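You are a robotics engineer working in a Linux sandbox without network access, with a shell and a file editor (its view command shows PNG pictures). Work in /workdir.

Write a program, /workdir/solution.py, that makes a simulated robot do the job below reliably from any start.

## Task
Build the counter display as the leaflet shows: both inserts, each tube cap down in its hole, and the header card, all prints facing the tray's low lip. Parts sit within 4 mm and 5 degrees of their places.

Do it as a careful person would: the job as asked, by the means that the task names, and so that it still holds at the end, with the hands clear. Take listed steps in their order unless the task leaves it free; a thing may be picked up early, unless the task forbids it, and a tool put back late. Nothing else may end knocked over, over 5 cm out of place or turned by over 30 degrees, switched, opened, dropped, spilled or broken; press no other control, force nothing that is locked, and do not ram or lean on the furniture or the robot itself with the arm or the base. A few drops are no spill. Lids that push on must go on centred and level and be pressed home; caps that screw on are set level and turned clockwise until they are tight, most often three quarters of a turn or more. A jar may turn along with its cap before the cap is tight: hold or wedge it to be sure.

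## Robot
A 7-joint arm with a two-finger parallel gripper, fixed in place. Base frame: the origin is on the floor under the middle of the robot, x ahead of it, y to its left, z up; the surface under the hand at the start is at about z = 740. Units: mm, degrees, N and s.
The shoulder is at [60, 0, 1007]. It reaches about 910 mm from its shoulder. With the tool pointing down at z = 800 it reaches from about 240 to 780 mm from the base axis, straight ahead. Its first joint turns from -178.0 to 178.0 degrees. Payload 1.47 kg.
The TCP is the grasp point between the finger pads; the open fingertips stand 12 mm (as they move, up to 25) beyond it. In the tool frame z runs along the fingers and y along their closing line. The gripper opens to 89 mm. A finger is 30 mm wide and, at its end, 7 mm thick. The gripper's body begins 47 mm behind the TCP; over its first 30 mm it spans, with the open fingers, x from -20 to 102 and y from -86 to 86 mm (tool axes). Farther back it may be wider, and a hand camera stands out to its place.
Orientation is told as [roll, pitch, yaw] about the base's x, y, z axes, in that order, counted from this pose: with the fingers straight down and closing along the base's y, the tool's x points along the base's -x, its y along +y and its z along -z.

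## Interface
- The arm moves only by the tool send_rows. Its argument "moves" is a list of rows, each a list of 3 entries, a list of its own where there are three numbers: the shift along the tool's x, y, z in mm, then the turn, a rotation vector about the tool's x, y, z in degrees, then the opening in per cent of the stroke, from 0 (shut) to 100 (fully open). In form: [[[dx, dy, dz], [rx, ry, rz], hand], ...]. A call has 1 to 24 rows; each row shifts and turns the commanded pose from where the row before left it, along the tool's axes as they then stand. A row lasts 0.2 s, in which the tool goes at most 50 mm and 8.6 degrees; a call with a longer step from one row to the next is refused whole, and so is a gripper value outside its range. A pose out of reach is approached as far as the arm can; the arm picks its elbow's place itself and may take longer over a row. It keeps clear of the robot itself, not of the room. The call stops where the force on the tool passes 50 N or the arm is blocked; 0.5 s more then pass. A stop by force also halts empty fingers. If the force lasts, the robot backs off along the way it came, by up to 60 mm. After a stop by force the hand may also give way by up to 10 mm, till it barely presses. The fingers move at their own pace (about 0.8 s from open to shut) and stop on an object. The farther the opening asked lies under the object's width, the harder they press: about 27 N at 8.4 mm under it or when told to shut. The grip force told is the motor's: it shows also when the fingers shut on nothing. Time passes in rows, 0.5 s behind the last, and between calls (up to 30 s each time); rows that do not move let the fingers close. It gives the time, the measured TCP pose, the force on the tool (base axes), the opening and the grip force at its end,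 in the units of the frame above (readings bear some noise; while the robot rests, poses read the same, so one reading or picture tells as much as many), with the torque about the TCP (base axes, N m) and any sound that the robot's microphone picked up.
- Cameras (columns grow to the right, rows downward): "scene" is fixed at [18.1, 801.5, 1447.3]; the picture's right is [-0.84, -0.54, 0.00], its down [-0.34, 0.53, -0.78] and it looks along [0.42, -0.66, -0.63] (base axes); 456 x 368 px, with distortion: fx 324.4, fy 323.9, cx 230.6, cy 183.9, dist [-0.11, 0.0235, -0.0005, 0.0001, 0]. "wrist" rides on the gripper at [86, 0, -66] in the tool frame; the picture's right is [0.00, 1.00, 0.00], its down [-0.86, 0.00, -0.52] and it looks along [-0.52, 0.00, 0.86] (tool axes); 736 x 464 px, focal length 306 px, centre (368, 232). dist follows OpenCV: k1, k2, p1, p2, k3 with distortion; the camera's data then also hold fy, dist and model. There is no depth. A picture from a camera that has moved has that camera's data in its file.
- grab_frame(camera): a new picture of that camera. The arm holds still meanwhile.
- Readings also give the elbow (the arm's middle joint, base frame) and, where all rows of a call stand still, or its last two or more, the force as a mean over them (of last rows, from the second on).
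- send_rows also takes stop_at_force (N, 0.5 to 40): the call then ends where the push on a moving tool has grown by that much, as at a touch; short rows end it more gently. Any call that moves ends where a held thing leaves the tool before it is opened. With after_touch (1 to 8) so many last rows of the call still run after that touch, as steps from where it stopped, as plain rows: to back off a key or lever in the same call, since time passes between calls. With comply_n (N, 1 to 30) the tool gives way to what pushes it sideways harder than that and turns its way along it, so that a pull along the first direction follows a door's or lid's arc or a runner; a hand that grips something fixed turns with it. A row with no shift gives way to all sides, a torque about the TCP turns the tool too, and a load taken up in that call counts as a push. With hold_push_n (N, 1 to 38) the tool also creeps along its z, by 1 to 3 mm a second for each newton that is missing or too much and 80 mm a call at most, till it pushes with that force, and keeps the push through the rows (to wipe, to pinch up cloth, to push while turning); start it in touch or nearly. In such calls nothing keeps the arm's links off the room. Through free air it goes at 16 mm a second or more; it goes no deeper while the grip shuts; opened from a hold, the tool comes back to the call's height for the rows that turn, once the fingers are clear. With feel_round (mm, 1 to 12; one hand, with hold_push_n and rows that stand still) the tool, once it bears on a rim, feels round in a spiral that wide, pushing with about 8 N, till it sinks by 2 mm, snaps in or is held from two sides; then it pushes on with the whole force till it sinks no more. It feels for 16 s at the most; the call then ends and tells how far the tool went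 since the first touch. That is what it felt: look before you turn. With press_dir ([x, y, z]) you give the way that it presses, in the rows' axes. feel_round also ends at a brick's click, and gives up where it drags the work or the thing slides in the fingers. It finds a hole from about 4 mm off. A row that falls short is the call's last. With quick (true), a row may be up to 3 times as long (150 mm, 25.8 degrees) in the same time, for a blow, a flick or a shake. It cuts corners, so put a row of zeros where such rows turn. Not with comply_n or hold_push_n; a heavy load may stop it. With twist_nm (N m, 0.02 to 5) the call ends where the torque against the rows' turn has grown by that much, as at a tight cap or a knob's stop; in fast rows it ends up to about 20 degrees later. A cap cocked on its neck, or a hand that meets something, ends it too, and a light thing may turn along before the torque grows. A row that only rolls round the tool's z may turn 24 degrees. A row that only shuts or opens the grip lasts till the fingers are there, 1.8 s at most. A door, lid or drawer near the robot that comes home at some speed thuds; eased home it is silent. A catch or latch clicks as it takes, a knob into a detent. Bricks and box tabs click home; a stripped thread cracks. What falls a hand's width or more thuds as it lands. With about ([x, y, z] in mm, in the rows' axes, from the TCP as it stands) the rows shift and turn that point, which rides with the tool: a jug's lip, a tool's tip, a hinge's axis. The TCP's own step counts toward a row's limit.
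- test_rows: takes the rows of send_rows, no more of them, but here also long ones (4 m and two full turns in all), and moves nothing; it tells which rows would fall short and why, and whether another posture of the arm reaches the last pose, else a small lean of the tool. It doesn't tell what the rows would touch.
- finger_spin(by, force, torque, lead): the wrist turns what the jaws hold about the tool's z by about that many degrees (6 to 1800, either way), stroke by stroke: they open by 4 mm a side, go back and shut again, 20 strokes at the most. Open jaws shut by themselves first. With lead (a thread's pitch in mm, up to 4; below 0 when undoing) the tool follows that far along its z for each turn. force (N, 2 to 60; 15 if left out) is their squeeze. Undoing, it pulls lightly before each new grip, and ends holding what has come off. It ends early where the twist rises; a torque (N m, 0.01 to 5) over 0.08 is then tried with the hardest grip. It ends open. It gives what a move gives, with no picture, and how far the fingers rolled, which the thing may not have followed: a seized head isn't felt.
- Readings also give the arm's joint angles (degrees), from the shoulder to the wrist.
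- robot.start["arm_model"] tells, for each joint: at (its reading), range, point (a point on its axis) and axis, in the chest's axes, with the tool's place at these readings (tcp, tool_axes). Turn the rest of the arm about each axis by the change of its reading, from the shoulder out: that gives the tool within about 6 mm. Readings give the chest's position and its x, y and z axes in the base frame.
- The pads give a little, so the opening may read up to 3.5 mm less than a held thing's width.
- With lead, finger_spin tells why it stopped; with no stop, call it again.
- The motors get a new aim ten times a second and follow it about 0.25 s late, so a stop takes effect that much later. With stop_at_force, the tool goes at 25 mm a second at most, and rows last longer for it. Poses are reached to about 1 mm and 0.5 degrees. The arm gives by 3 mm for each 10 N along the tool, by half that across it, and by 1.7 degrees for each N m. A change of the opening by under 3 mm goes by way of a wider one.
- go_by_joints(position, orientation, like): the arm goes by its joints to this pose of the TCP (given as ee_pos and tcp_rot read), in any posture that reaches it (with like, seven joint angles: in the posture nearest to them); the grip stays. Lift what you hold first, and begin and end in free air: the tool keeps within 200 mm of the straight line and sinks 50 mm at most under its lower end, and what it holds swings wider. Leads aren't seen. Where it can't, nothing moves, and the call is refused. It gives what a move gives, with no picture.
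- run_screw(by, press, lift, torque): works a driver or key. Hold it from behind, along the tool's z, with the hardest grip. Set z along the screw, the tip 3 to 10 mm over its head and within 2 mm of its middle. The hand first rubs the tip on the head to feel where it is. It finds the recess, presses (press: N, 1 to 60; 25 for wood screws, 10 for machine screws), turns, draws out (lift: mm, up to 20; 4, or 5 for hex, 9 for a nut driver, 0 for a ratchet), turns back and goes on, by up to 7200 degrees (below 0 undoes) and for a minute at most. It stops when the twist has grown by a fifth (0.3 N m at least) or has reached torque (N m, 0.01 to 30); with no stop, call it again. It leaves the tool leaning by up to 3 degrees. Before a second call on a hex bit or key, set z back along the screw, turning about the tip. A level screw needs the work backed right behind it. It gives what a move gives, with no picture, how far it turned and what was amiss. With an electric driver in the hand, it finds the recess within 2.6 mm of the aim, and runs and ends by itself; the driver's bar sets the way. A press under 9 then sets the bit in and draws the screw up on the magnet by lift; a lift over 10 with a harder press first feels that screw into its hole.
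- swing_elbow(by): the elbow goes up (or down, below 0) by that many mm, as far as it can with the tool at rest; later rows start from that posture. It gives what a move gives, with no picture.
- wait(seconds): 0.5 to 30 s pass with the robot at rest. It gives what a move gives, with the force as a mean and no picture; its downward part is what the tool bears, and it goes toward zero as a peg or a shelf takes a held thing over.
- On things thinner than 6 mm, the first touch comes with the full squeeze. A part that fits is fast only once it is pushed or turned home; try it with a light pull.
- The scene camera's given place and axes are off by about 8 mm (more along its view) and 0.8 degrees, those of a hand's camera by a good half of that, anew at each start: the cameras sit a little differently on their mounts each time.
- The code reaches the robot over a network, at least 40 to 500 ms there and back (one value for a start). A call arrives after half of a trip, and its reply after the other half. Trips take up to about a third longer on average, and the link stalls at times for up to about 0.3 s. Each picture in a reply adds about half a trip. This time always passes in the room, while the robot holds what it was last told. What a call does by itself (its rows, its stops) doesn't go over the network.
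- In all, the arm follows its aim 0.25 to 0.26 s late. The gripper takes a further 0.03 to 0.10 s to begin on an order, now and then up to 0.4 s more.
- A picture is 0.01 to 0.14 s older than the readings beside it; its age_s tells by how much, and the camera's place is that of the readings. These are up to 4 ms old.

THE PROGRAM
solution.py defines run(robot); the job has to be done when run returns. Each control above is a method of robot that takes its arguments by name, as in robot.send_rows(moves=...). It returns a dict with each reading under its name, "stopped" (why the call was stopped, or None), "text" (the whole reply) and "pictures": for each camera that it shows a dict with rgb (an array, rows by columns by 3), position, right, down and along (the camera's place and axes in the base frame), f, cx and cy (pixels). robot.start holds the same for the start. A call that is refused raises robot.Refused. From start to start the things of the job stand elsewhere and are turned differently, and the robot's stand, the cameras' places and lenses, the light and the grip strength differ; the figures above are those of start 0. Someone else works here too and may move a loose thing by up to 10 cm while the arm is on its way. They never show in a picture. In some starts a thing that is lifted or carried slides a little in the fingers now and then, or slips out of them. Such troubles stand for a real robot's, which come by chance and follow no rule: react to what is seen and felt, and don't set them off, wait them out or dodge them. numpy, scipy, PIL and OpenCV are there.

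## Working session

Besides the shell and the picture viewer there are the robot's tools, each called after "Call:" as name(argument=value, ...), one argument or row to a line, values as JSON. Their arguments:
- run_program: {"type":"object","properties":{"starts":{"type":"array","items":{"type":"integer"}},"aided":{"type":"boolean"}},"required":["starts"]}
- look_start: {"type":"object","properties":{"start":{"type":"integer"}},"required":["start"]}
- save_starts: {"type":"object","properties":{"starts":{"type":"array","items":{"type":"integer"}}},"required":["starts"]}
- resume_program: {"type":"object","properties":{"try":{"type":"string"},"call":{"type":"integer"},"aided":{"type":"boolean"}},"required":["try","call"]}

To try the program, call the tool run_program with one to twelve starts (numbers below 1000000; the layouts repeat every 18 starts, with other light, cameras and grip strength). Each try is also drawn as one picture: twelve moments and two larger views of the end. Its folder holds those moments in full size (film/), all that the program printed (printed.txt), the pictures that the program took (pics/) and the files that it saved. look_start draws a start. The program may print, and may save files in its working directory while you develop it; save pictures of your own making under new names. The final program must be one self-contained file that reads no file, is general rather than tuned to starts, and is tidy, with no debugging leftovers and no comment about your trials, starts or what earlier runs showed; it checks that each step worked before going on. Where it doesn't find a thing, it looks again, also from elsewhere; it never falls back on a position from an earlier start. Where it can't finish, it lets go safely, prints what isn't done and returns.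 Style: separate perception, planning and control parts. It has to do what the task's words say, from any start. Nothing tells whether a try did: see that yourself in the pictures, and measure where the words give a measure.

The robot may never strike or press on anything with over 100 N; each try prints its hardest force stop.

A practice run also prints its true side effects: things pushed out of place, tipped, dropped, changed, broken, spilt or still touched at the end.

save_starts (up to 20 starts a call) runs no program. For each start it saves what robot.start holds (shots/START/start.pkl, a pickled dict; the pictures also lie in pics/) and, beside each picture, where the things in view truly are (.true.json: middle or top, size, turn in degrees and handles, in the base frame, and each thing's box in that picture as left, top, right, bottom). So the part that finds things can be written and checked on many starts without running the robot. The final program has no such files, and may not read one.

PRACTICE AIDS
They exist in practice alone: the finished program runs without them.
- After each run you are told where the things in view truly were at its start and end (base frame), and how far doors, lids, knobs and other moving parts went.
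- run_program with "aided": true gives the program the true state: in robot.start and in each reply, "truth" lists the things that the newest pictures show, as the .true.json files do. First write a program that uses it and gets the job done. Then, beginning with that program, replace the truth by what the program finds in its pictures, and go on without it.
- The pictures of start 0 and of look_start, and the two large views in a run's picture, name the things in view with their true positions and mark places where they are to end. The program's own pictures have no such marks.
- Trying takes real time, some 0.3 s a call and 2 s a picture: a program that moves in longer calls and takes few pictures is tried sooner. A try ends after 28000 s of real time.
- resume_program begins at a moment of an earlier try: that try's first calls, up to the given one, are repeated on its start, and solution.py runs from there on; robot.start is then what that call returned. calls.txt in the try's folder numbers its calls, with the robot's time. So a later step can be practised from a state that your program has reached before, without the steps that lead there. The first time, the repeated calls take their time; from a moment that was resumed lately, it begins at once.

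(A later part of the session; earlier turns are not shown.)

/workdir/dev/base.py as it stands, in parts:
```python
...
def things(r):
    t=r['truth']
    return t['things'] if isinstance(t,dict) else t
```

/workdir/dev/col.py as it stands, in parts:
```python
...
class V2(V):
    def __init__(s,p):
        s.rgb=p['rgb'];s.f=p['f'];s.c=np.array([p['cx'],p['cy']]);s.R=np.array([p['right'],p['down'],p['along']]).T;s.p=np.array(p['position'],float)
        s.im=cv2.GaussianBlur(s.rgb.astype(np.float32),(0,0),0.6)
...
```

View /workdir/view/a.png

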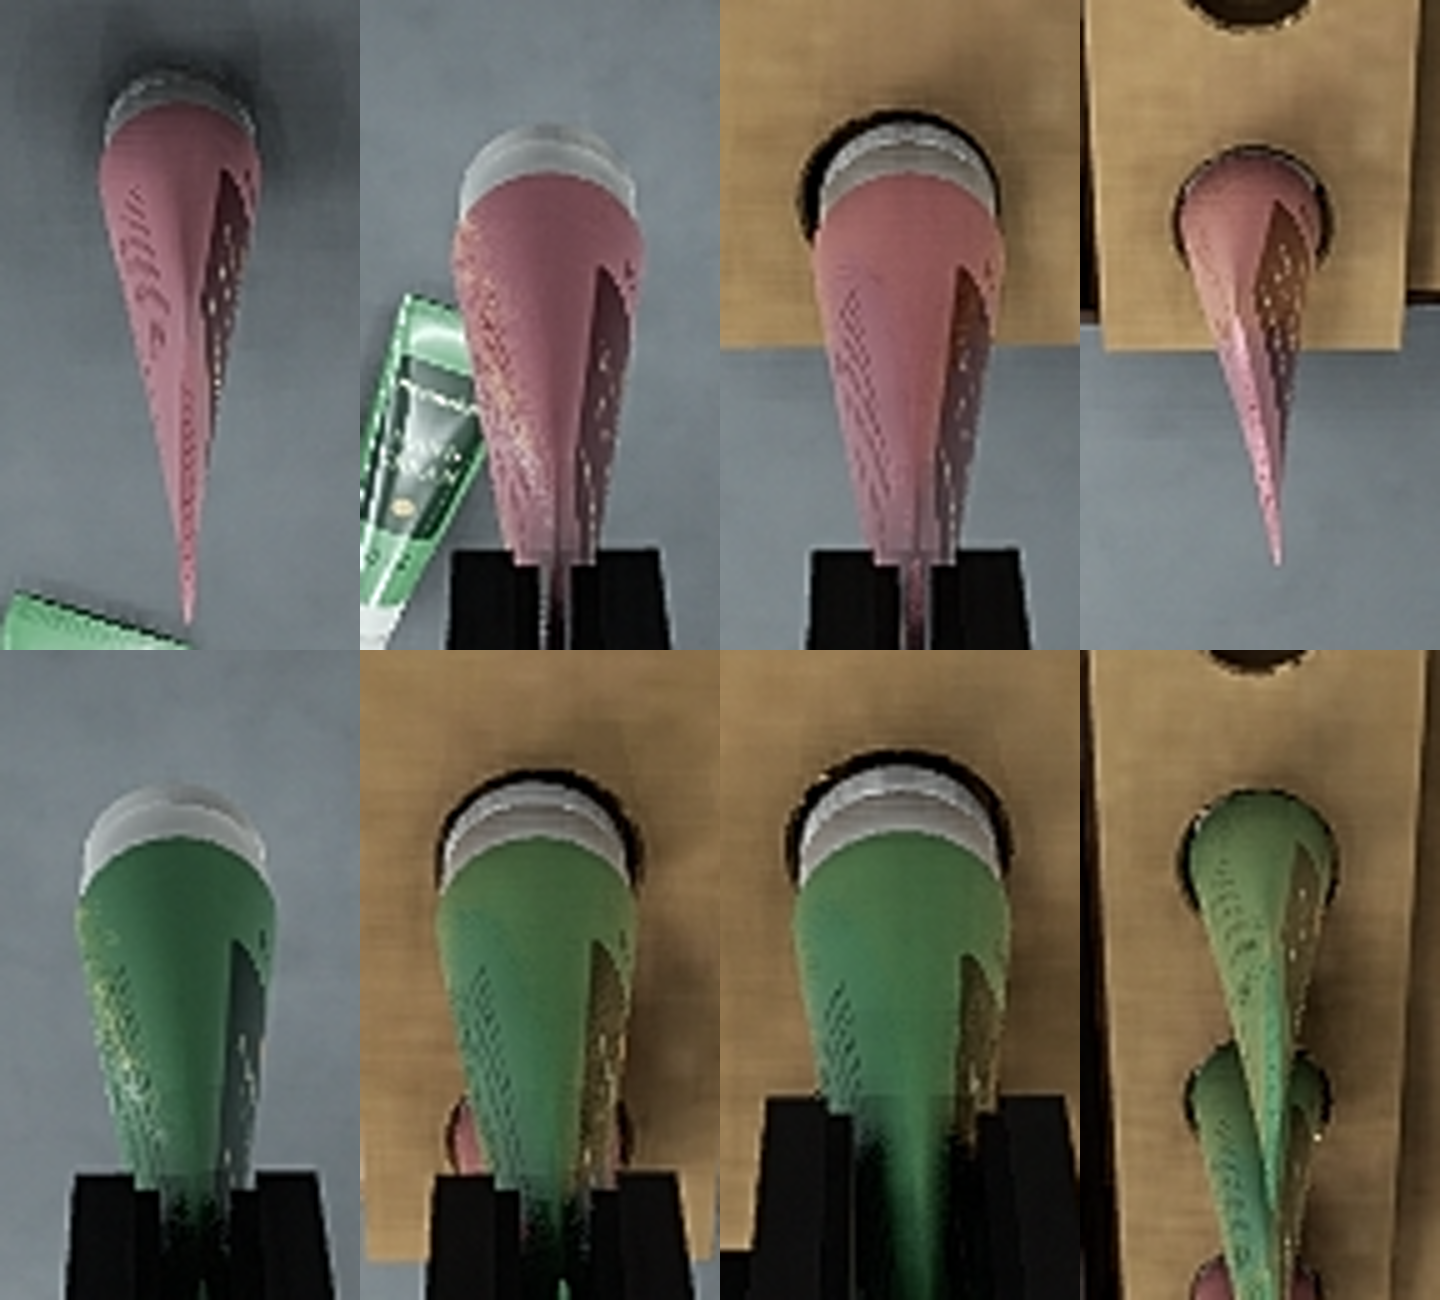

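```bash
cd /workdir; cat > dev/src/a_head.py <<'E'
"""Builds the counter display: two inserts, eight tubes and the header card go into the tray.

Units are millimetres, degrees and newtons. Poses are 4 x 4 matrices in the base frame.
"""
import itertools
from dataclasses import dataclass, field

import cv2
import numpy as np
from scipy.optimize import least_squares
from scipy.sparse.csgraph import dijkstra
from scipy.spatial.transform import Rotation


# ======================================================================================
# Geometry
# ======================================================================================

def frame(at=(0, 0, 0), yaw=0.0, pitch=0.0, roll=0.0):
    """The pose at a point, rolled about x, then pitched about y, then turned about z."""
    pose = np.eye(4)
    pose[:3, :3] = Rotation.from_euler("xyz", [roll, pitch, yaw], degrees=True).as_matrix()
    pose[:3, 3] = at
    return pose


def twisted(twist):
    """The pose of a shift and a rotation vector."""
    pose = np.eye(4)
    pose[:3, :3] = Rotation.from_rotvec(twist[3:6], degrees=True).as_matrix()
    pose[:3, 3] = twist[:3]
    return pose


def twist_between(start, end):
    """The shift and the rotation vector that lead from one pose to another, in the first one's axes."""
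    step = inverse(start) @ end
    return np.r_[step[:3, 3], Rotation.from_matrix(step[:3, :3]).as_rotvec(degrees=True)]


def apart(one, other):
    """The distance and the angle between two poses."""
    twist = twist_between(one, other)
    return np.linalg.norm(twist[:3]), np.linalg.norm(twist[3:])


def shifted(pose, shift):
    moved = pose.copy()
    moved[:3, 3] += shift
    return moved


def raised(pose, height):
    return shifted(pose, (0, 0, height))


def inverse(pose):
    return np.linalg.inv(pose)


def placed(poses, points):
    """Points given in the axes of one pose, or of a stack of poses, in the base frame."""
    return points @ np.swapaxes(poses[..., :3, :3], -1, -2) + poses[..., None, :3, 3]


def heading(pose):
    """The azimuth of a pose's x axis."""
    return np.degrees(np.arctan2(pose[1, 0], pose[0, 0]))


def wrapped(angle):
    return (angle + 180) % 360 - 180


def unit(vectors):
    return vectors / np.maximum(np.linalg.norm(vectors, axis=-1, keepdims=True), 1e-9)


def lattice(xs, ys, zs):
    return np.array(list(itertools.product(xs, ys, zs)), float)


def circle(radius, centre, count=24):
    angles = np.linspace(0, 2 * np.pi, count, endpoint=False)
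    return np.c_[np.cos(angles), np.sin(angles), 0 * angles] * radius + centre


def ramp(values, low, high):
    return np.clip((values - low) / (high - low), 0, 1)


E
cat > dev/src/b_parts.py <<'E'
# ======================================================================================
# The parts and the leaflet's plan
# ======================================================================================
# A part's origin is the middle of its underside, z is up and the print faces -y.
# The underside of a tube is its cap.

TABLE_HEIGHT = 740.0
TRAY_FLOOR, TRAY_RIM = 4.0, 38.0
WELL_FRONT, WELL_BACK, SLOT_MIDDLE = -60.4, 53.7, 58.7
INSERT_LENGTH, INSERT_WIDTH = 189.0, 55.0
INSERT_HEIGHTS = {"tall insert": 54.0, "low insert": 32.0}
INSERT_PLACES = {"tall insert": WELL_BACK - 29.0, "low insert": WELL_FRONT + 29.0}
HOLE_XS, HOLE_RADIUS, HOLE_DEPTH = (-70.5, -23.5, 23.5, 70.5), 13.4, 18.0
TUBE_LENGTH, CRIMP_WIDTH, CAP_RADIUS, CAP_HEIGHT = 100.0, 38.0, 12.5, 17.5
CARD_WIDTH, CARD_HEIGHT, CARD_THICKNESS, CARD_FOOT = 189.0, 200.0, 3.0, 8.0
TUBE_ROWS = {"tall insert": ("cream", "cream", "pink", "pink"), "low insert": ("pink", "green", "green", "green")}


@dataclass
class Patch:
    """Points that show a colour, or any other colour, to a camera on the side that they face."""
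    colour: str
    points: np.ndarray
    shown: bool = True
    facing: tuple = None


@dataclass
class Rim:
    """A closed line that is an edge in pictures, with a colour on the inner side."""
    colour: str
    points: np.ndarray
    hole: bool = False
    near_half: bool = False


@dataclass
class Shape:
    """What a part looks like and which room it takes.

    corners: their convex hull is the part; colour fills its outline
    boxes:   (pose, half size) of boxes that cover it
    rests:   for each way in which it rests on the table, its pose there and the patches that it
             shows; the first patch lies over the middle and looks the same at any heading
    """
    corners: np.ndarray
    colour: str
    boxes: list
    rests: dict
    rims: list = field(default_factory=list)
    headings: tuple = (-180, 180, 6)
    grain: float = 8.0

    @property
    def middle(self):
        return (self.corners.min(0) + self.corners.max(0)) / 2


def box(xs, ys, zs, pose=np.eye(4)):
    low, high = np.array([xs, ys, zs], float).T
    return pose @ frame((low + high) / 2), (high - low) / 2


def both(half):
    return (-half, half)


def tray_shape():
    side = [(-63.5, 0), (63.5, 0), (63.5, TRAY_RIM), (24, TRAY_RIM), (-63.5, 20)]
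    around = np.r_[lattice(both(110), (-45, 0, 45), [25]), lattice((-75, -25, 25, 75), both(75), [25])]
    patches = [Patch("brown", lattice([0], [0], (5, 15))),
               Patch("brown", lattice((-92, -45, 45, 92), (-56, 0, 56), [15])),
               Patch("brown", around, shown=False)]
    boxes = [box(both(99), both(63.5), (0, 20)), box(both(99), (WELL_BACK, 63.5), (0, TRAY_RIM)),
             box((-99, -96), (-30, 63.5), (0, TRAY_RIM)), box((96, 99), (-30, 63.5), (0, TRAY_RIM))]
    corners = np.array([(x, y, z) for x in both(99) for y, z in side], float)
    return Shape(corners, "brown", boxes, {"upright": (np.eye(4), patches)}, headings=(-90, 90, 6))


def insert_shape(height):
    xs, ys = both(INSERT_LENGTH / 2), both(INSERT_WIDTH / 2)
    top = lattice(xs, ys, [height])[[0, 1, 3, 2]]
    outline = np.vstack([np.linspace(a, b, int(np.linalg.norm(b - a) / 4), endpoint=False)
                         for a, b in zip(top, np.roll(top, -1, 0))])
    rims = [Rim("tan", circle(HOLE_RADIUS, (x, 0, height), 32), hole=True) for x in HOLE_XS] + [Rim("tan", outline)]
    around = np.r_[lattice(both(103), (-15, 15), [height]), lattice((-70, 0, 70), both(36), [height])]
    patches = [Patch("tan", lattice([0], [0], [height])),
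               Patch("tan", np.r_[lattice((-88, -47, 0, 47, 88), (-21, 21), [height]), lattice(both(47), [0], [height])]),
               Patch("bright tan", lattice(HOLE_XS, both(5), [height]), shown=False),
               Patch("bright tan", around, shown=False)]
    return Shape(lattice(xs, ys, (0, height)), "tan", [box(xs, ys, (0, height))], {"upright": (np.eye(4), patches)},
                 rims, headings=(-90, 90, 5), grain=6.0)


def tube_shape(colour):
    crimp = lattice(both(CRIMP_WIDTH / 2), both(0.8), [TUBE_LENGTH])
    shoulder = circle(CAP_RADIUS, (0, 0, CAP_HEIGHT), 40)
    foot = circle(CAP_RADIUS, (0, 0, 0), 40)
    body = np.r_[lattice(both(6), [0], (30, 45)), lattice(both(9), [0], (60, 75)), lattice((-12, 0, 12), [0], [92])]
    beside = np.r_[lattice(both(20), [0], (10, 40)), lattice(both(25), [0], (70, 95)), lattice(both(8), [0], [109])]
    lying = [Patch(colour, lattice([0], (-3, 3), [50])), Patch(colour, body),
             Patch("white", lattice((-5, 0, 5), [0], (4, 10))), Patch("table", beside),
             Patch(colour, lattice([0], [0], (-8, 6)), shown=False)]
    standing = [Patch(colour, lattice([0], [0], (30, 55, 80))), Patch(colour, body),
                Patch(colour, np.r_[lattice([0], both(20), (25, 55)), lattice(both(10), both(12), [95])], shown=False)]
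    print_up = frame((0, 0, 8), roll=-98) @ frame((0, 0, -TUBE_LENGTH / 2))
    rests = {"lying": (print_up, lying), "upright": (np.eye(4), standing)}
    boxes = [box(both(15.5), both(CAP_RADIUS), (0, 55)), box(both(CRIMP_WIDTH / 2), both(7.5), (55, TUBE_LENGTH))]
    rims = [Rim("coloured", shoulder, near_half=True), Rim("plain", foot, near_half=True)]
    return Shape(np.r_[foot, shoulder, crimp], "part", boxes, rests, rims, headings=(-180, 180, 10), grain=5.0)


def card_shape():
    xs, ys, front = both(CARD_WIDTH / 2), both(CARD_THICKNESS / 2), (0, -1, 0)
    patches = [Patch("card", lattice([0], [0], (55, 90)), facing=front),
               Patch("card", lattice((-84, -40, 40, 84), [0], (55, 90)), facing=front),
               Patch("card", lattice(both(80), [0], (10, 25)), facing=front),
               Patch("card", lattice(both(106), [0], (20, 60, 100)), shown=False, facing=front),
               Patch("pale", lattice(np.linspace(-80, 80, 7), [-3], (160, 188)), facing=front),
               Patch("white", lattice((-48, -16, 16, 48), [-16], [12]))]
    return Shape(lattice(xs, ys, (0, CARD_HEIGHT)), "card", [box(xs, ys, (0, CARD_HEIGHT))],
                 {"upright": (frame((0, 0, CARD_FOOT)), patches)}, headings=(-180, 180, 5))


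def block_shape():
    xs, ys = both(60), both(35)
    return Shape(lattice(xs, ys, (0, 34)), "white", [box(xs, ys, (0, 34))], {})


def leaflet_shape():
    slant = frame(roll=-27)
    sheet = lambda xs, zs: placed(slant, lattice(xs, [0], zs))
    patches = [Patch("table", lattice([0], [-14], [0])),
               Patch("paper", sheet(np.linspace(-195, 195, 9), [9])),
               Patch("paper", sheet(both(198), (40, 80, 120))),
               Patch("coloured", sheet((35, 50, 65, 130, 150, 170), (42, 58))),
               Patch("table", lattice(np.linspace(-195, 195, 7), [-14], [0])),
               Patch("paper", sheet(both(226), (5, 25)), shown=False)]
    return Shape(sheet(both(210), (0, 297)), "paper", [box(both(210), (0, 60), (0, 297), slant)],
                 {"upright": (np.eye(4), patches)}, headings=(-135, -45, 3), grain=10.0)


def tin_shape():
    patches = [Patch("blue", lattice([0], [0], (15, 35))), Patch("blue", circle(22, (0, 0, 20), 8)),
               Patch("blue", circle(55, (0, 0, 5), 8), shown=False)]
    corners = np.r_[circle(35, (0, 0, 0)), circle(35, (0, 0, 110))]
    return Shape(corners, "part", [box(both(40), both(40), (0, 120))], {"upright": (np.eye(4), patches)},
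                 headings=(0, 1, 1))


SHAPES = {"tray": tray_shape(), "card": card_shape(), "block": block_shape(), "leaflet": leaflet_shape(),
          "tin": tin_shape(), **{name: insert_shape(height) for name, height in INSERT_HEIGHTS.items()},
          **{colour + " tube": tube_shape(colour) for colour in ("cream", "pink", "green")}}


@dataclass(eq=False)
class Thing:
    """A part in the room. rest is how it lies on the table, or "held", or "built" once in the display."""
    kind: str
    pose: np.ndarray
    rest: str = "upright"

    @property
    def shape(self):
        return SHAPES[self.kind]

    @property
    def middle(self):
        return placed(self.pose, self.shape.middle[None])[0]

    @property
    def is_tube(self):
        return self.kind.endswith("tube")

    def at(self, pose, rest=None):
        return Thing(self.kind, pose, rest or self.rest)


def solids(things):
    """The boxes that cover some things: poses that map into each box's axes, and half sizes."""
    boxes = [(inverse(thing.pose @ pose), half) for thing in things for pose, half in thing.shape.boxes]
    return np.reshape([pose for pose, _ in boxes], (-1, 4, 4)), np.reshape([half for _, half in boxes], (-1, 3))


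E
cat > dev/src/c_see.py <<'E'
# ======================================================================================
# Perception
# ======================================================================================

# How far a fit may move a thing: shifts along, then turns about, its level axes.
ON_TABLE = np.array([30, 30, 0, 0, 0, 15.0])
LEANING = np.array([30, 30, 0, 3, 0, 15.0])
ANY_WAY = np.array([30, 30, 30, 15, 15, 15.0])
BETWEEN_PADS = np.array([10, 1, 10, 1, 10, 0.5])
MOUNT_SPREAD = np.array([6, 6, 12, 0.8, 0.8, 0.8])


def colour_maps(rgb, grey):
    """For each named colour, how well each pixel shows it (0 to 1), judged against the table's grey."""
    red, green, blue = np.moveaxis(np.log((rgb + 6) / (grey + 6)), -1, 0)
    hue = np.degrees(np.arctan2(blue - green, red - green))
    strength, light = np.hypot(blue - green, red - green), green

    def tint(low, high, least):
        return ramp(hue, low - 4, low + 4) * ramp(hue, high + 4, high - 4) * ramp(strength, 0.7 * least, 1.3 * least)

    plain = ramp(strength, 0.14, 0.08)
    maps = {"plain": plain * ramp(light, -1.2, -0.9), "coloured": 1 - plain,
            "white": plain * ramp(light, 0.15, 0.3),
            "table": plain * ramp(light, 0.38, 0.24) * ramp(light, -1.2, -0.9),
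            "paper": ramp(strength, 0.2, 0.14) * ramp(light, 0.1, 0.24),
            "pale": ramp(strength, 0.3, 0.22) * ramp(light, 0.05, 0.25),
            "brown": tint(-56, -15, 0.17) * ramp(light, -0.1, -0.3),
            "card": tint(-62, -20, 0.09) * ramp(light, 0.2, 0.0),
            "tan": tint(-74, -46, 0.24),
            "pink": tint(-22, 30, 0.13), "green": tint(-170, -98, 0.13), "blue": tint(105, 165, 0.3),
            "cream": tint(-92, -44, 0.09),
            "black": ramp(light, -0.8, -1.0) * ramp(strength, 0.3, 0.2)}
    maps["bright tan"] = maps["tan"] * ramp(light, -0.2, 0.0)
    maps["part"] = np.maximum(maps["coloured"], maps["white"])
    return {name: (255 * values).astype(np.uint8) for name, values in maps.items()}


class View:
    """One picture of the wrist camera."""

    def __init__(self, picture, eye):
        self.eye = eye
        self.focal, self.centre = picture["f"], np.array([picture["cx"], picture["cy"]]) - 0.5
        self.given = np.eye(4)
        axes = np.array([picture["right"], picture["down"], picture["along"]], float).T
        self.given[:3, :3], self.given[:3, 3] = Rotation.from_matrix(axes).as_matrix(), picture["position"]
        self.rgb = cv2.GaussianBlur(np.asarray(picture["rgb"], np.float32), (0, 0), 0.6)
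        self.maps = colour_maps(cv2.GaussianBlur(self.rgb, (0, 0), 0.7), self._table_grey())
        self.open = ~self._hand()

    @property
    def pose(self):
        return self.given @ self.eye.mount

    def project(self, points, pose=None):
        """The pixels of some points; those that are not in front of the lens fall far outside."""
        pose = self.pose if pose is None else pose
        seen = (points - pose[:3, 3]) @ pose[:3, :3]
        ahead = seen[..., 2:] > 15
        return np.where(ahead, seen[..., :2] / np.where(ahead, seen[..., 2:], 1) * self.focal + self.centre, -1e4)

    def lookup(self, image, pixels):
        """The values of an image at the nearest pixels, zero outside it."""
        height, width = image.shape[:2]
        column, row = np.moveaxis(np.rint(pixels).astype(int), -1, 0)
        inside = (column > 1) & (column < width - 2) & (row > 1) & (row < height - 2)
        return image[row * inside, column * inside] * inside

    def colours(self, pixels):
        return cv2.remap(self.rgb, pixels.astype(np.float32), None, cv2.INTER_LINEAR, borderMode=cv2.BORDER_REPLICATE)

    def hides(self, things, points):
        """Which points lie behind or in any of the things."""
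        into, half = solids(things)
        start, end = placed(into, self.pose[None, :3, 3]), placed(into, points)
        along = end - start + 1e-9
        low, high = (-half[:, None] - start) / along, (half[:, None] - start) / along
        enters, leaves = np.minimum(low, high).max(-1), np.maximum(low, high).min(-1)
        return ((enters < leaves) & (enters < 0.995) & (leaves > 0)).any(0)

    def cover(self, thing):
        """Takes a thing's outline out of the part of the picture that is looked at."""
        corners = thing.shape.corners
        spokes = np.linspace(corners, corners.mean(0), 12).reshape(-1, 3)
        pixels = self.project(placed(thing.pose, spokes))
        pixels = pixels[pixels[:, 0] > -1e4]
        if len(pixels) > 2:
            mask = np.zeros(self.open.shape, np.uint8)
            cv2.fillConvexPoly(mask, cv2.convexHull(pixels.astype(np.int32)), 1)
            self.open = self.open & (cv2.dilate(mask, np.ones((5, 5), np.uint8)) == 0)

    def _table_grey(self):
        """The table's colour in this picture: the commonest one near the last known."""
        pixels = self.project(lattice(range(400, 780, 6), range(-330, 560, 6), [self.eye.table]))
        pixels = pixels[self.lookup(np.ones(self.rgb.shape[:2], bool), pixels)]
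        if len(pixels) > 150:
            seen = np.log(self.colours(pixels[:, None])[:, 0] + 6)
            seen = seen[seen[:, 1] > np.log(55)]
            grey = np.median(seen, 0) if self.eye.grey is None else np.log(self.eye.grey + 6)
            for spread in (0.14, 0.08, 0.06):
                off = seen - grey
                alike = seen[(np.ptp(off, axis=1) < spread) & (np.abs(off[:, 1]) < 0.3)]
                if len(alike) > 60:
                    grey = np.median(alike, 0)
            if self.eye.grey is None:
                self.eye.grey = np.exp(grey) - 6
            return (np.exp(grey) - 6).astype(np.float32)
        return np.float32([120, 120, 120] if self.eye.grey is None else self.eye.grey)

    def _hand(self):
        black = (self.maps["black"] > 128).astype(np.uint8)
        black[:int(self.centre[1]) + 25] = 0
        black = cv2.morphologyEx(black, cv2.MORPH_OPEN, np.ones((7, 7), np.uint8))
        black = cv2.morphologyEx(black, cv2.MORPH_CLOSE, np.ones((9, 9), np.uint8))
        return cv2.dilate(black, np.ones((9, 9), np.uint8)) > 0


@dataclass
class Edges:
    """Points of a thing, in its own axes, with the edges found for them in one view."""
    view: View
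    points: np.ndarray
    normals: np.ndarray
    pixels: np.ndarray
    sought: int

    def misfit(self, pose, camera=None):
        return ((self.view.project(placed(pose, self.points), camera) - self.pixels) * self.normals).sum(1)


def silhouette(view, thing):
    """Points along a thing's outline in a view, with the outward normals there."""
    corners = thing.shape.corners
    pixels = view.project(placed(thing.pose, corners))
    if pixels.min() <= -1e4:
        return np.zeros((0, 3)), np.zeros((0, 2))
    ring = cv2.convexHull(pixels.astype(np.float32), returnPoints=False)[:, 0]
    points, normals = [], []
    for a, b in zip(ring, np.roll(ring, -1)):
        side = pixels[b] - pixels[a]
        count = int(np.clip(np.linalg.norm(side) / 4, 1, 60))
        points.append(corners[a] + (np.arange(count)[:, None] + 0.5) / count * (corners[b] - corners[a]))
        normal = unit(side[::-1] * (1, -1))
        normals += [normal * np.sign(normal @ (pixels[a] - pixels[ring].mean(0)))] * count
    return np.vstack(points), np.array(normals)


def rim_line(view, thing, rim):
    """The points of a rim that face the camera, with the normals that lead away from its colour."""
    world = placed(thing.pose, rim.points)
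    pixels = view.project(world)
    normals = unit((np.roll(pixels, -1, 0) - np.roll(pixels, 1, 0))[:, ::-1] * (1, -1))
    if rim.near_half:
        keep = (unit(world - world.mean(0)) * unit(view.pose[:3, 3] - world)).sum(1) > 0
        inner = view.project(world + 3 * thing.pose[:3, 2])
    else:
        keep = np.full(len(world), (view.pose[:3, 3] - world[0]) @ thing.pose[:3, 2] > 0)
        inner = view.project(world + (-3 if rim.hole else 3) * unit(world.mean(0) - world))
    normals *= np.sign(((pixels - inner) * normals).sum(1, keepdims=True))
    return rim.points[keep], normals[keep]


def find_edges(view, thing, line, colour, reach, blockers, shaded=False):
    """Seeks, along each normal of a line, the strongest step from a colour to another or a darker one."""
    points, normals = line
    world = placed(thing.pose, points)
    pixels = view.project(world)
    free = view.lookup(view.open, pixels) & ~view.hides(blockers, world)
    points, normals, pixels = points[free], normals[free], pixels[free]
    if not len(points):
        return Edges(view, points, normals, pixels, 0)
    offsets = np.arange(-reach, reach + 0.01, 0.25)
    along = lambda extra: pixels[:, None] + normals[:, None] * (offsets[None, :, None] + extra)
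    step = np.linalg.norm(view.colours(along(0.9)) - view.colours(along(-0.9)), axis=-1)
    inner, outer = (view.lookup(view.maps[colour], along(extra)).astype(int) for extra in (-2.2, 2.2))
    ends = outer < inner - 80
    if shaded:
        ends |= view.colours(along(2.2)).sum(-1) < 0.82 * view.colours(along(-2.2)).sum(-1)
    peak = (step >= np.roll(step, 1, 1)) & (step >= np.roll(step, -1, 1)) & (np.abs(offsets) < reach)
    merit = step * (peak & ends & (inner > 110) & view.lookup(view.open, along(2.2))) * (1 - 0.3 * np.abs(offsets) / reach)
    best, rows = merit.argmax(1).clip(1, len(offsets) - 2), np.arange(len(points))
    before, here, after = (step[rows, best + k] for k in (-1, 0, 1))
    offset = offsets[best] + 0.125 * (after - before) / np.maximum(2 * here - before - after, 1e-3)
    found = merit[rows, best] > 9
    return Edges(view, points[found], normals[found], (pixels + normals * offset[:, None])[found], len(points))


def edges_of(view, thing, reach, blockers):
    """The edges of a thing in a view. Outlines are left out where they would lie against other parts."""
    shape, found = thing.shape, []
    if thing.rest in shape.rests or not shape.rims:
        found.append(find_edges(view, thing, silhouette(view, thing), shape.colour, reach, blockers))
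    for rim in shape.rims:
        if rim.colour != "plain" or thing.rest == "held":
            found.append(find_edges(view, thing, rim_line(view, thing, rim), rim.colour, reach, blockers,
                                    shaded=rim.colour != "coloured"))
    return found


def nudged(thing, twist):
    """A thing's pose after a twist in the level axes at its origin."""
    level = frame(thing.pose[:3, 3], heading(thing.pose))
    return level @ twisted(twist) @ inverse(level) @ thing.pose


class Eye:
    """Finds things in views. Learns how the camera really sits on the hand and how high the table is."""

    def __init__(self):
        self.mount = np.eye(4)
        self.table = TABLE_HEIGHT
        self.grey = None

    def resting(self, kind, rest, x, y, yaw):
        return Thing(kind, frame((x, y, self.table), yaw) @ SHAPES[kind].rests[rest][0], rest)

    @staticmethod
    def likeness(views, patches, poses):
        """For each pose, how well the views show the patches (0 to 1); unseen patches count for little."""
        total = np.zeros(len(poses))
        for patch in patches:
            world = placed(poses, patch.points)
            shown, seen = np.zeros(world.shape[:2]), np.zeros(world.shape[:2])
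            for view in views:
                pixels = view.project(world)
                weight = view.lookup(view.open, pixels).astype(float)
                if patch.facing is not None:
                    sight = unit(view.pose[:3, 3] - world)
                    weight *= ramp((sight * (poses[:, :3, :3] @ patch.facing)[:, None]).sum(-1), 0.08, 0.3)
                shown += weight * view.lookup(view.maps[patch.colour], pixels) / 255
                seen += weight
            share = (shown if patch.shown else seen - shown) / np.maximum(seen, 1e-6)
            trust = np.minimum(seen, 1)
            total += np.log(0.02 + 0.98 * ((share * trust).sum(1) + 0.1) / (trust.sum(1) + 0.3))
        return np.exp(total / len(patches))

    def shows(self, views, thing, rest=None):
        """How well the views show a thing at its pose."""
        return self.likeness(views, thing.shape.rests[rest or thing.rest][1], thing.pose[None])[0]

    def search(self, views, kind, rest, area, count=1):
        """The likeliest places of a kind of thing in an area (x range, y range), as (likeness, thing)."""
        shape = SHAPES[kind]
        lie, patches = shape.rests[rest]
        yaws = np.arange(*shape.headings, dtype=float)

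        def rated(places, used):
            poses = np.tile(np.eye(4), (len(places), 1, 1))
            poses[:, :3, :3] = Rotation.from_euler("z", places[:, 2:], degrees=True).as_matrix()
            poses[:, :2, 3], poses[:, 2, 3] = places[:, :2], self.table
            return np.concatenate([self.likeness(views, used, part @ lie)
                                   for part in np.array_split(poses, len(poses) // 20000 + 1)])

        spots = lattice(np.arange(*area[0], shape.grain), np.arange(*area[1], shape.grain), [-90])
        spots = spots[rated(spots, patches[:1]) > 0.4]
        places = np.c_[np.repeat(spots[:, :2], len(yaws), 0), np.tile(yaws, len(spots))]
        if len(places):
            places = places[rated(places, patches[1:2]) > 0.5]
        if not len(places):
            return []
        scores, found = rated(places, patches), []
        around = lattice(*[np.linspace(-0.7, 0.7, 5)] * 3) * (shape.grain, shape.grain, shape.headings[2])
        while len(found) < count and scores.max() > 0.3:
            near = places[scores.argmax()] + around
            fine = rated(near, patches)
            best = near[fine >= fine.max() - 0.01].mean(0)
            found.append((fine.max(), self.resting(kind, rest, *best)))
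            scores[np.linalg.norm(places[:, :2] - best[:2], axis=1) < 32] = 0
        return sorted(found, key=lambda entry: -entry[0])

    def fit(self, views, thing, freedom=ON_TABLE, blockers=(), reaches=(7, 4, 2, 2)):
        """Moves a thing till its edges lie on those in the views.

        Gives the moved thing and the share of its visible edges that were found there.
        """
        free, twist, moved = freedom > 0, np.zeros(6), thing
        for reach in reaches:
            edges = [found for view in views for found in edges_of(view, moved, reach, blockers)]
            if sum(len(found.points) for found in edges) < 12:
                return thing, 0.0

            def misfit(values):
                twist[free] = values
                pose = nudged(thing, twist)
                return np.concatenate([found.misfit(pose) for found in edges] + [values / freedom[free]])

            twist[free] = least_squares(misfit, twist[free], loss="cauchy", f_scale=max(0.5, reach / 4), max_nfev=10).x
            moved = thing.at(nudged(thing, twist))
        fitting = sum((np.abs(found.misfit(moved.pose)) < 1).sum() for found in edges)
        return moved, fitting / sum(found.sought for found in edges)

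    def calibrate(self, views, things, blockers, reaches=(9, 6, 4, 2, 2)):
        """Fits the camera's mount, the table's height and the places of some things to the views, all at once."""
        for reach in reaches:
            edges = [[found for view in views for found in edges_of(view, thing, reach, [
                other for other in blockers if other is not thing]) if len(found.points)] for thing in things]
            mount = twist_between(np.eye(4), self.mount)

            def posed(values):
                return [nudged(thing, np.r_[x, y, values[6], 0, 0, yaw])
                        for thing, (x, y, yaw) in zip(things, values[7:].reshape(-1, 3))]

            def misfit(values):
                cameras = {view: view.given @ twisted(values[:6]) for view in views}
                return np.concatenate([found.misfit(pose, cameras[found.view])
                                       for pose, own in zip(posed(values), edges) for found in own]
                                      + [values[:6] / MOUNT_SPREAD, [self.table + values[6] - TABLE_HEIGHT]])

            values = least_squares(misfit, np.r_[mount, np.zeros(1 + 3 * len(things))], loss="cauchy",
                                   f_scale=max(0.5, reach / 4), max_nfev=8, x_scale="jac").x
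            for thing, pose in zip(things, posed(values)):
                thing.pose = pose
            self.mount, self.table = twisted(values[:6]), self.table + values[6]


E
cat > dev/pt.py <<'E'
import pickle,glob,sys,time
for f in ('a_head','b_parts','c_see'): exec(open(f'/workdir/dev/src/{f}.py').read())
np.set_printoptions(precision=2,suppress=True,linewidth=170)
NAMES={'display tray':'tray','tall display insert':'tall insert','low display insert':'low insert','header card':'card','body cream travel tube':'cream tube','foot balm travel tube':'pink tube','hand cream travel tube':'green tube','display leaflet':'leaflet','slotted block':'block'}
def load(files,eye):
    views=[];T={}
    for f in files:
        d=pickle.load(open(f,'rb')); views.append(View(d['pic'],eye)); views[-1].d=d
        for t in d['truth'] or []: T[(t['name'],tuple(t['centre']))]=t
    return views,[dict(t,kind=NAMES.get(t['name'],t['name'])) for t in T.values()]
def err(th,T):
    m=th.middle
    if th.kind=='leaflet': m=placed(th.pose,np.array([[0,96.5,132.]]))[0]
    c=[t for t in T if t['kind']==th.kind]
    if not c: return np.r_[m[:2],0]
    t=min(c,key=lambda t:np.linalg.norm(t['centre']-m)); dy=wrapped(heading(th.pose)-t['yaw'])
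    if 'insert' in th.kind: dy=(dy+90)%180-90
    return np.r_[(m-t['centre'])[:2],dy]
def draw(view,things,scale=1,reach=None):
    im=cv2.resize(np.clip(view.rgb,0,255).astype(np.uint8)[:,:,::-1],None,fx=scale,fy=scale,interpolation=cv2.INTER_CUBIC)
    m=cv2.resize((~view.open).astype(np.uint8),None,fx=scale,fy=scale,interpolation=cv2.INTER_NEAREST)>0
    im[m]=im[m]//2+np.uint8([60,0,0])
    for th in things:
        for line in [silhouette(view,th)]+[rim_line(view,th,r) for r in th.shape.rims]:
            for u in view.project(placed(th.pose,line[0])): cv2.circle(im,tuple(((u+.5)*scale).astype(int)),0 if scale<2 else 1,(0,0,255),-1)
        if reach:
            for e in edges_of(view,th,reach,[o for o in things if o is not th]):
                for u in e.pixels: cv2.circle(im,tuple(((u+.5)*scale).astype(int)),0 if scale<2 else 1,(0,255,0),-1)
    return im
RUNS=sorted(glob.glob('/workdir/runs/009_*')+glob.glob('/workdir/runs/010_*'))
E
cat > dev/t1.py <<'E'
exec(open('/workdir/dev/pt.py').read())
AREA=((220,1020),(-520,760))
for run in RUNS[int(sys.argv[1]):int(sys.argv[2])]:
    eye=Eye(); eye.mount=frame((0,0,-9)); t0=time.time()
    views,T=load(sorted(glob.glob(run+'/s?.pkl')),eye)
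    print(run[-7:],end=' ')
    for kind,rest,n in [('leaflet','upright',1),('card','upright',1),('tin','upright',1),('tray','upright',1),('tall insert','upright',2),('low insert','upright',2),('cream tube','lying',2),('pink tube','lying',3),('green tube','lying',3)]:
        f=eye.search(views,kind,rest,AREA,n+1)
        print('|',kind[:5],*['%.2f'%s+str(err(t,T).round().astype(int).tolist()).replace(' ','')*(i<n) for i,(s,t) in enumerate(f)],end=' ')
        if kind in('leaflet','card') and f:
            for v in views: v.cover(f[0][1])
    print('t %.1f'%(time.time()-t0))
E
python3 dev/t1.py 0 18
```

```text
start19 | leafl 0.87[937,261,0] 0.84 | card 0.90[24,1,8] 0.78 | tin | tray 0.86[1,11,-178] 0.77 | tall  0.94[-34,294,-48] 0.87[-6,265,-48] 0.86 | low i 0.81[133,-254,58] 0.81[94,-265,71] 0.80 | cream 0.81[8,0,-6] 0.74[0,29,-3] 0.68 | pink  0.83[8,-4,2] 0.73[1,22,1] 0.71[2,3,-3] 0.62 | green 0.81[2,-3,1] 0.72[-6,18,4] 0.68[2,23,-4] 0.66 t 5.9
start20 | leafl 0.90[928,171,0] 0.83 | card 0.84[-4,-9,1] 0.63 | tin | tray 0.92[-1,-7,180] 0.82 | tall  0.93[6,-9,0] 0.89[-128,-54,4] 0.88 | low i 0.94[5,-5,-1] 0.86[15,-46,-4] 0.85 | cream 0.90[-1,-10,-1] 0.89[6,-5,-4] 0.63 | pink  0.93[-4,-7,-2] 0.92[2,-4,-1] 0.90[-1,-17,2] 0.45 | green 0.93[5,-4,-2] 0.91[0,-11,1] 0.91[3,-3,-2] 0.84 t 5.3
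start21 | leafl 0.85[990,584,0] 0.83 | card 0.89[11,-3,-2] 0.77 | tin 0.93[973,-285,0] 0.90 | tray 0.88[3,3,0] 0.83 | tall  0.95[-142,73,-38] 0.91[7,9,0] 0.87 | low i 0.95[3,10,-1] 0.90[129,-90,37] 0.89 | cream 0.92[-3,13,2] 0.83[481,155,-80] 0.80 | pink  0.86[0,9,0] 0.81[-3,-3,-4] 0.80[-3,-9,-3] 0.64 | green 0.86[1,10,-8] 0.82[1,8,1] 0.81[1,-4,-3] 0.65 t 5.9
start22 | leafl 0.90[7,2,2] 0.81 | card 0.87[0,-3,0] 0.64 | tin 0.90[883,-338,0] 0.81 | tray 0.94[0,-7,180] 0.82 | tall  0.95[3,-1,1] 0.88[2,-42,3] 0.88 | low i 0.95[4,-3,1] 0.89[2,-42,-3] 0.87 | cream 0.90[1,-5,-1] 0.87[1,4,-3] 0.70 | pink  0.95[3,-5,0] 0.91[2,-4,0] 0.90[3,-8,0] 0.69 | green 0.92[5,-7,2] 0.92[2,-4,0] 0.92[2,-1,-1] 0.64 t 4.3
start24 | leafl 0.89[8,12,3] 0.78 | card 0.72[13,-13,-1] 0.64 | tin 0.86[810,-314,0] 0.74 | tray 0.90[4,5,-180] 0.81 | tall  0.95[-141,12,-40] 0.91[2,11,0] 0.87 | low i 0.92[-2,11,1] 0.86[-14,-34,1] 0.85 | cream 0.94[-5,14,0] 0.85[-2,-1,0] 0.70 | pink  0.94[-2,1,-1] 0.88[2,-4,4] 0.86[-8,10,6] 0.76 | green 0.87[-4,2,6] 0.87[-9,11,-6] 0.84[-4,7,12] 0.82 t 4.7
start25 | leafl 0.89[16,-3,3] 0.81 | card 0.94[15,-8,-2] 0.73 | tin 0.95[918,-376,0] 0.92 | tray 0.94[10,-4,-180] 0.81 | tall  0.95[-44,226,6] 0.94[13,5,0] 0.87 | low i 0.95[10,9,0] 0.88[15,-29,2] 0.87 | cream 0.91[5,-7,-2] 0.89[6,13,0] 0.67 | pink  0.91[2,-4,-1] 0.90[7,7,0] 0.90[8,-10,0] 0.56 | green 0.91[8,2,0] 0.91[2,-10,0] 0.91[6,8,0] 0.53 t 4.3
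start26 | leafl 0.91[956,301,0] 0.86 | card 0.93[9,-10,-1] 0.74 | tin 0.92[1012,-384,0] 0.72 | tray 0.93[4,-6,179] 0.83 | tall  0.94[11,0,0] 0.92[-91,-98,9] 0.88 | low i 0.94[9,-1,1] 0.87[1,42,3] 0.87 | cream 0.91[6,-9,0] 0.90[8,2,-2] 0.64 | pink  0.92[6,1,-2] 0.92[4,-14,1] 0.91[4,-6,-1] 0.45 | green 0.93[4,-1,0] 0.92[10,2,0] 0.91[6,-9,0] 0.47 t 4.7
start27 | leafl 0.93[865,359,0] 0.82 | card 0.86[9,-1,-1] 0.63 | tin 0.94[918,-274,0] 0.79 | tray 0.92[4,7,-1] 0.78 | tall  0.94[-102,101,16] 0.92[5,9,0] 0.87 | low i 0.95[4,8,1] 0.88[9,-34,4] 0.87 | cream 0.91[1,2,1] 0.91[-4,11,2] 0.74 | pink  0.94[4,3,-1] 0.92[7,3,1] 0.90[4,8,-2] 0.57 | green 0.94[7,5,0] 0.90[5,7,0] 0.89[5,11,-2] 0.54 t 4.1
start28 | leafl 0.88[972,206,0] 0.82 | card 0.95[5,-4,0] 0.68 | tin 0.92[1013,-334,0] 0.82 | tray 0.94[2,-4,180] 0.82 | tall  0.95[4,3,1] 0.92[-117,112,-6] 0.87 | low i 0.95[1,4,1] 0.87[3,45,2] 0.87 | cream 0.92[4,-3,1] 0.92[-1,7,-2] 0.69 | pink  0.93[5,-3,1] 0.92[3,-1,0] 0.90[6,2,1] 0.72 | green 0.92[6,-4,1] 0.90[2,0,-2] 0.90[0,2,-1] 0.46 t 4.1
start18 | leafl 0.91[3,-2,1] 0.80 | card 0.91[-1,-4,0] 0.63 | tin 0.89[820,-371,0] 0.72 | tray 0.94[-2,-2,179] 0.83 | tall  0.95[0,1,0] 0.93[-109,-56,-9] 0.87 | low i 0.95[-2,1,0] 0.87[-3,-42,2] 0.85 | cream 0.90[-4,-5,-5] 0.88[-5,1,-2] 0.72 | pink  0.93[-1,-7,-1] 0.91[-6,-1,-3] 0.85[-8,1,0] 0.70 | green 0.91[-9,0,-2] 0.87[-8,5,-3] 0.87[-2,1,4] 0.74 t 4.1
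start23 | leafl 0.89[4,4,2] 0.85 | card 0.80[3,-3,2] 0.66 | tin 0.89[884,-334,0] 0.83 | tray 0.92[3,3,0] 0.78 | tall  0.95[1,6,1] 0.93[-105,-100,-12] 0.87 | low i 0.95[0,6,0] 0.87[4,47,1] 0.86 | cream 0.91[1,0,-2] 0.90[-3,9,-1] 0.80 | pink  0.93[-1,2,-2] 0.90[-1,-1,2] 0.89[0,3,-1] 0.63 | green 0.94[0,0,-3] 0.89[-1,6,1] 0.88[2,2,0] 0.68 t 3.8
start29 | leafl 0.95[924,256,0] 0.81 | card 0.92[8,-3,0] 0.70 | tin | tray 0.93[-1,3,-180] 0.82 | tall  0.94[4,7,0] 0.93[-95,-6,-11] 0.88 | low i 0.95[4,8,0] 0.88[8,49,-3] 0.86 | cream 0.93[9,-1,2] 0.89[0,10,0] 0.81 | pink  0.91[7,-3,0] 0.90[3,0,0] 0.90[9,9,1] 0.56 | green 0.92[-1,10,1] 0.91[10,4,-2] 0.91[5,-3,2] 0.56 t 4.5
start30 | leafl 0.89[12,-1,1] 0.79 | card 0.89[6,-10,1] 0.74 | tin | tray 0.90[1,-3,-180] 0.79 | tall  0.94[-99,-19,4] 0.93[-25,-77,-84] 0.92 | low i 0.93[4,3,1] 0.87[78,-65,87] 0.86 | cream 0.86[-2,-4,1] 0.83[-1,10,5] 0.70 | pink  0.91[0,-10,2] 0.86[-3,-3,-2] 0.85[0,5,2] 0.62 | green 0.91[1,-13,0] 0.86[1,6,1] 0.85[2,-1,-1] 0.48 t 4.0
start31 | leafl 0.85[919,328,0] 0.79 | card 0.95[5,4,0] 0.71 | tin 0.95[1014,-323,0] 0.78 | tray 0.91[2,1,-1] 0.79 | tall  0.95[0,5,1] 0.92[-115,-18,-5] 0.88 | low i 0.95[0,4,0] 0.88[-2,-36,3] 0.87 | cream 0.90[3,0,1] 0.88[-3,9,-4] 0.64 | pink  0.92[5,4,-1] 0.89[4,0,0] 0.88[4,-1,1] 0.45 | green 0.92[4,5,-4] 0.91[7,-4,1] 0.86[5,7,-2] 0.45 t 4.0
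start32 | leafl 0.86[952,600,0] 0.84 | card 0.86[13,-4,0] 0.81 | tin 0.94[920,-286,0] 0.92 | tray 0.93[9,-1,179] 0.86 | tall  0.95[-114,8,8] 0.92[13,11,0] 0.87 | low i 0.92[9,14,1] 0.86[6,-34,2] 0.85 | cream 0.92[6,17,0] 0.89[2,-3,-2] 0.68 | pink  0.89[3,-12,1] 0.88[4,11,-2] 0.85[9,3,1] 0.48 | green 0.88[6,5,-3] 0.87[5,-7,1] 0.86[5,15,-1] 0.65 t 4.4
start33 | leafl 0.90[949,196,0] 0.84 | card 0.92[9,-9,-1] 0.77 | tin | tray 0.89[4,0,0] 0.80 | tall  0.94[-139,78,16] 0.91[12,0,0] 0.88 | low i 0.94[7,3,1] 0.86[1,46,2] 0.85 | cream 0.87[3,4,-1] 0.84[2,-12,0] 0.67 | pink  0.89[6,-14,6] 0.87[6,2,1] 0.81[5,-10,-5] 0.46 | green 0.87[-2,-14,2] 0.86[6,-1,-2] 0.86[8,4,0] 0.58 t 4.0
start34 | leafl 0.89[915,236,0] 0.85 | card 0.92[9,-2,0] 0.79 | tin | tray 0.93[4,6,1] 0.82 | tall  0.94[4,7,2] 0.93[-102,-19,15] 0.87 | low i 0.94[2,6,0] 0.86[-4,49,1] 0.86 | cream 0.93[-2,7,0] 0.92[2,-4,2] 0.70 | pink  0.90[6,-6,1] 0.89[0,-2,2] 0.88[2,8,3] 0.55 | green 0.92[6,-2,-1] 0.90[6,1,-4] 0.89[0,6,0] 0.86 t 4.2
start35 | leafl 0.93[936,189,0] 0.80 | card 0.87[3,4,1] 0.68 | tin 0.92[940,-400,0] | tray 0.92[-3,4,0] 0.79 | tall  0.95[-3,4,0] 0.88[-19,-35,1] 0.87 | low i 0.90[-3,5,-1] 0.84[5,-38,-1] 0.83 | cream 0.91[-2,4,3] 0.90[-6,6,-3] 0.66 | pink  0.92[-2,4,3] 0.91[-4,7,2] 0.87[-1,7,-1] 0.69 | green 0.91[-7,5,2] 0.88[2,6,0] 0.87[0,9,2] 0.79 t 4.0
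```

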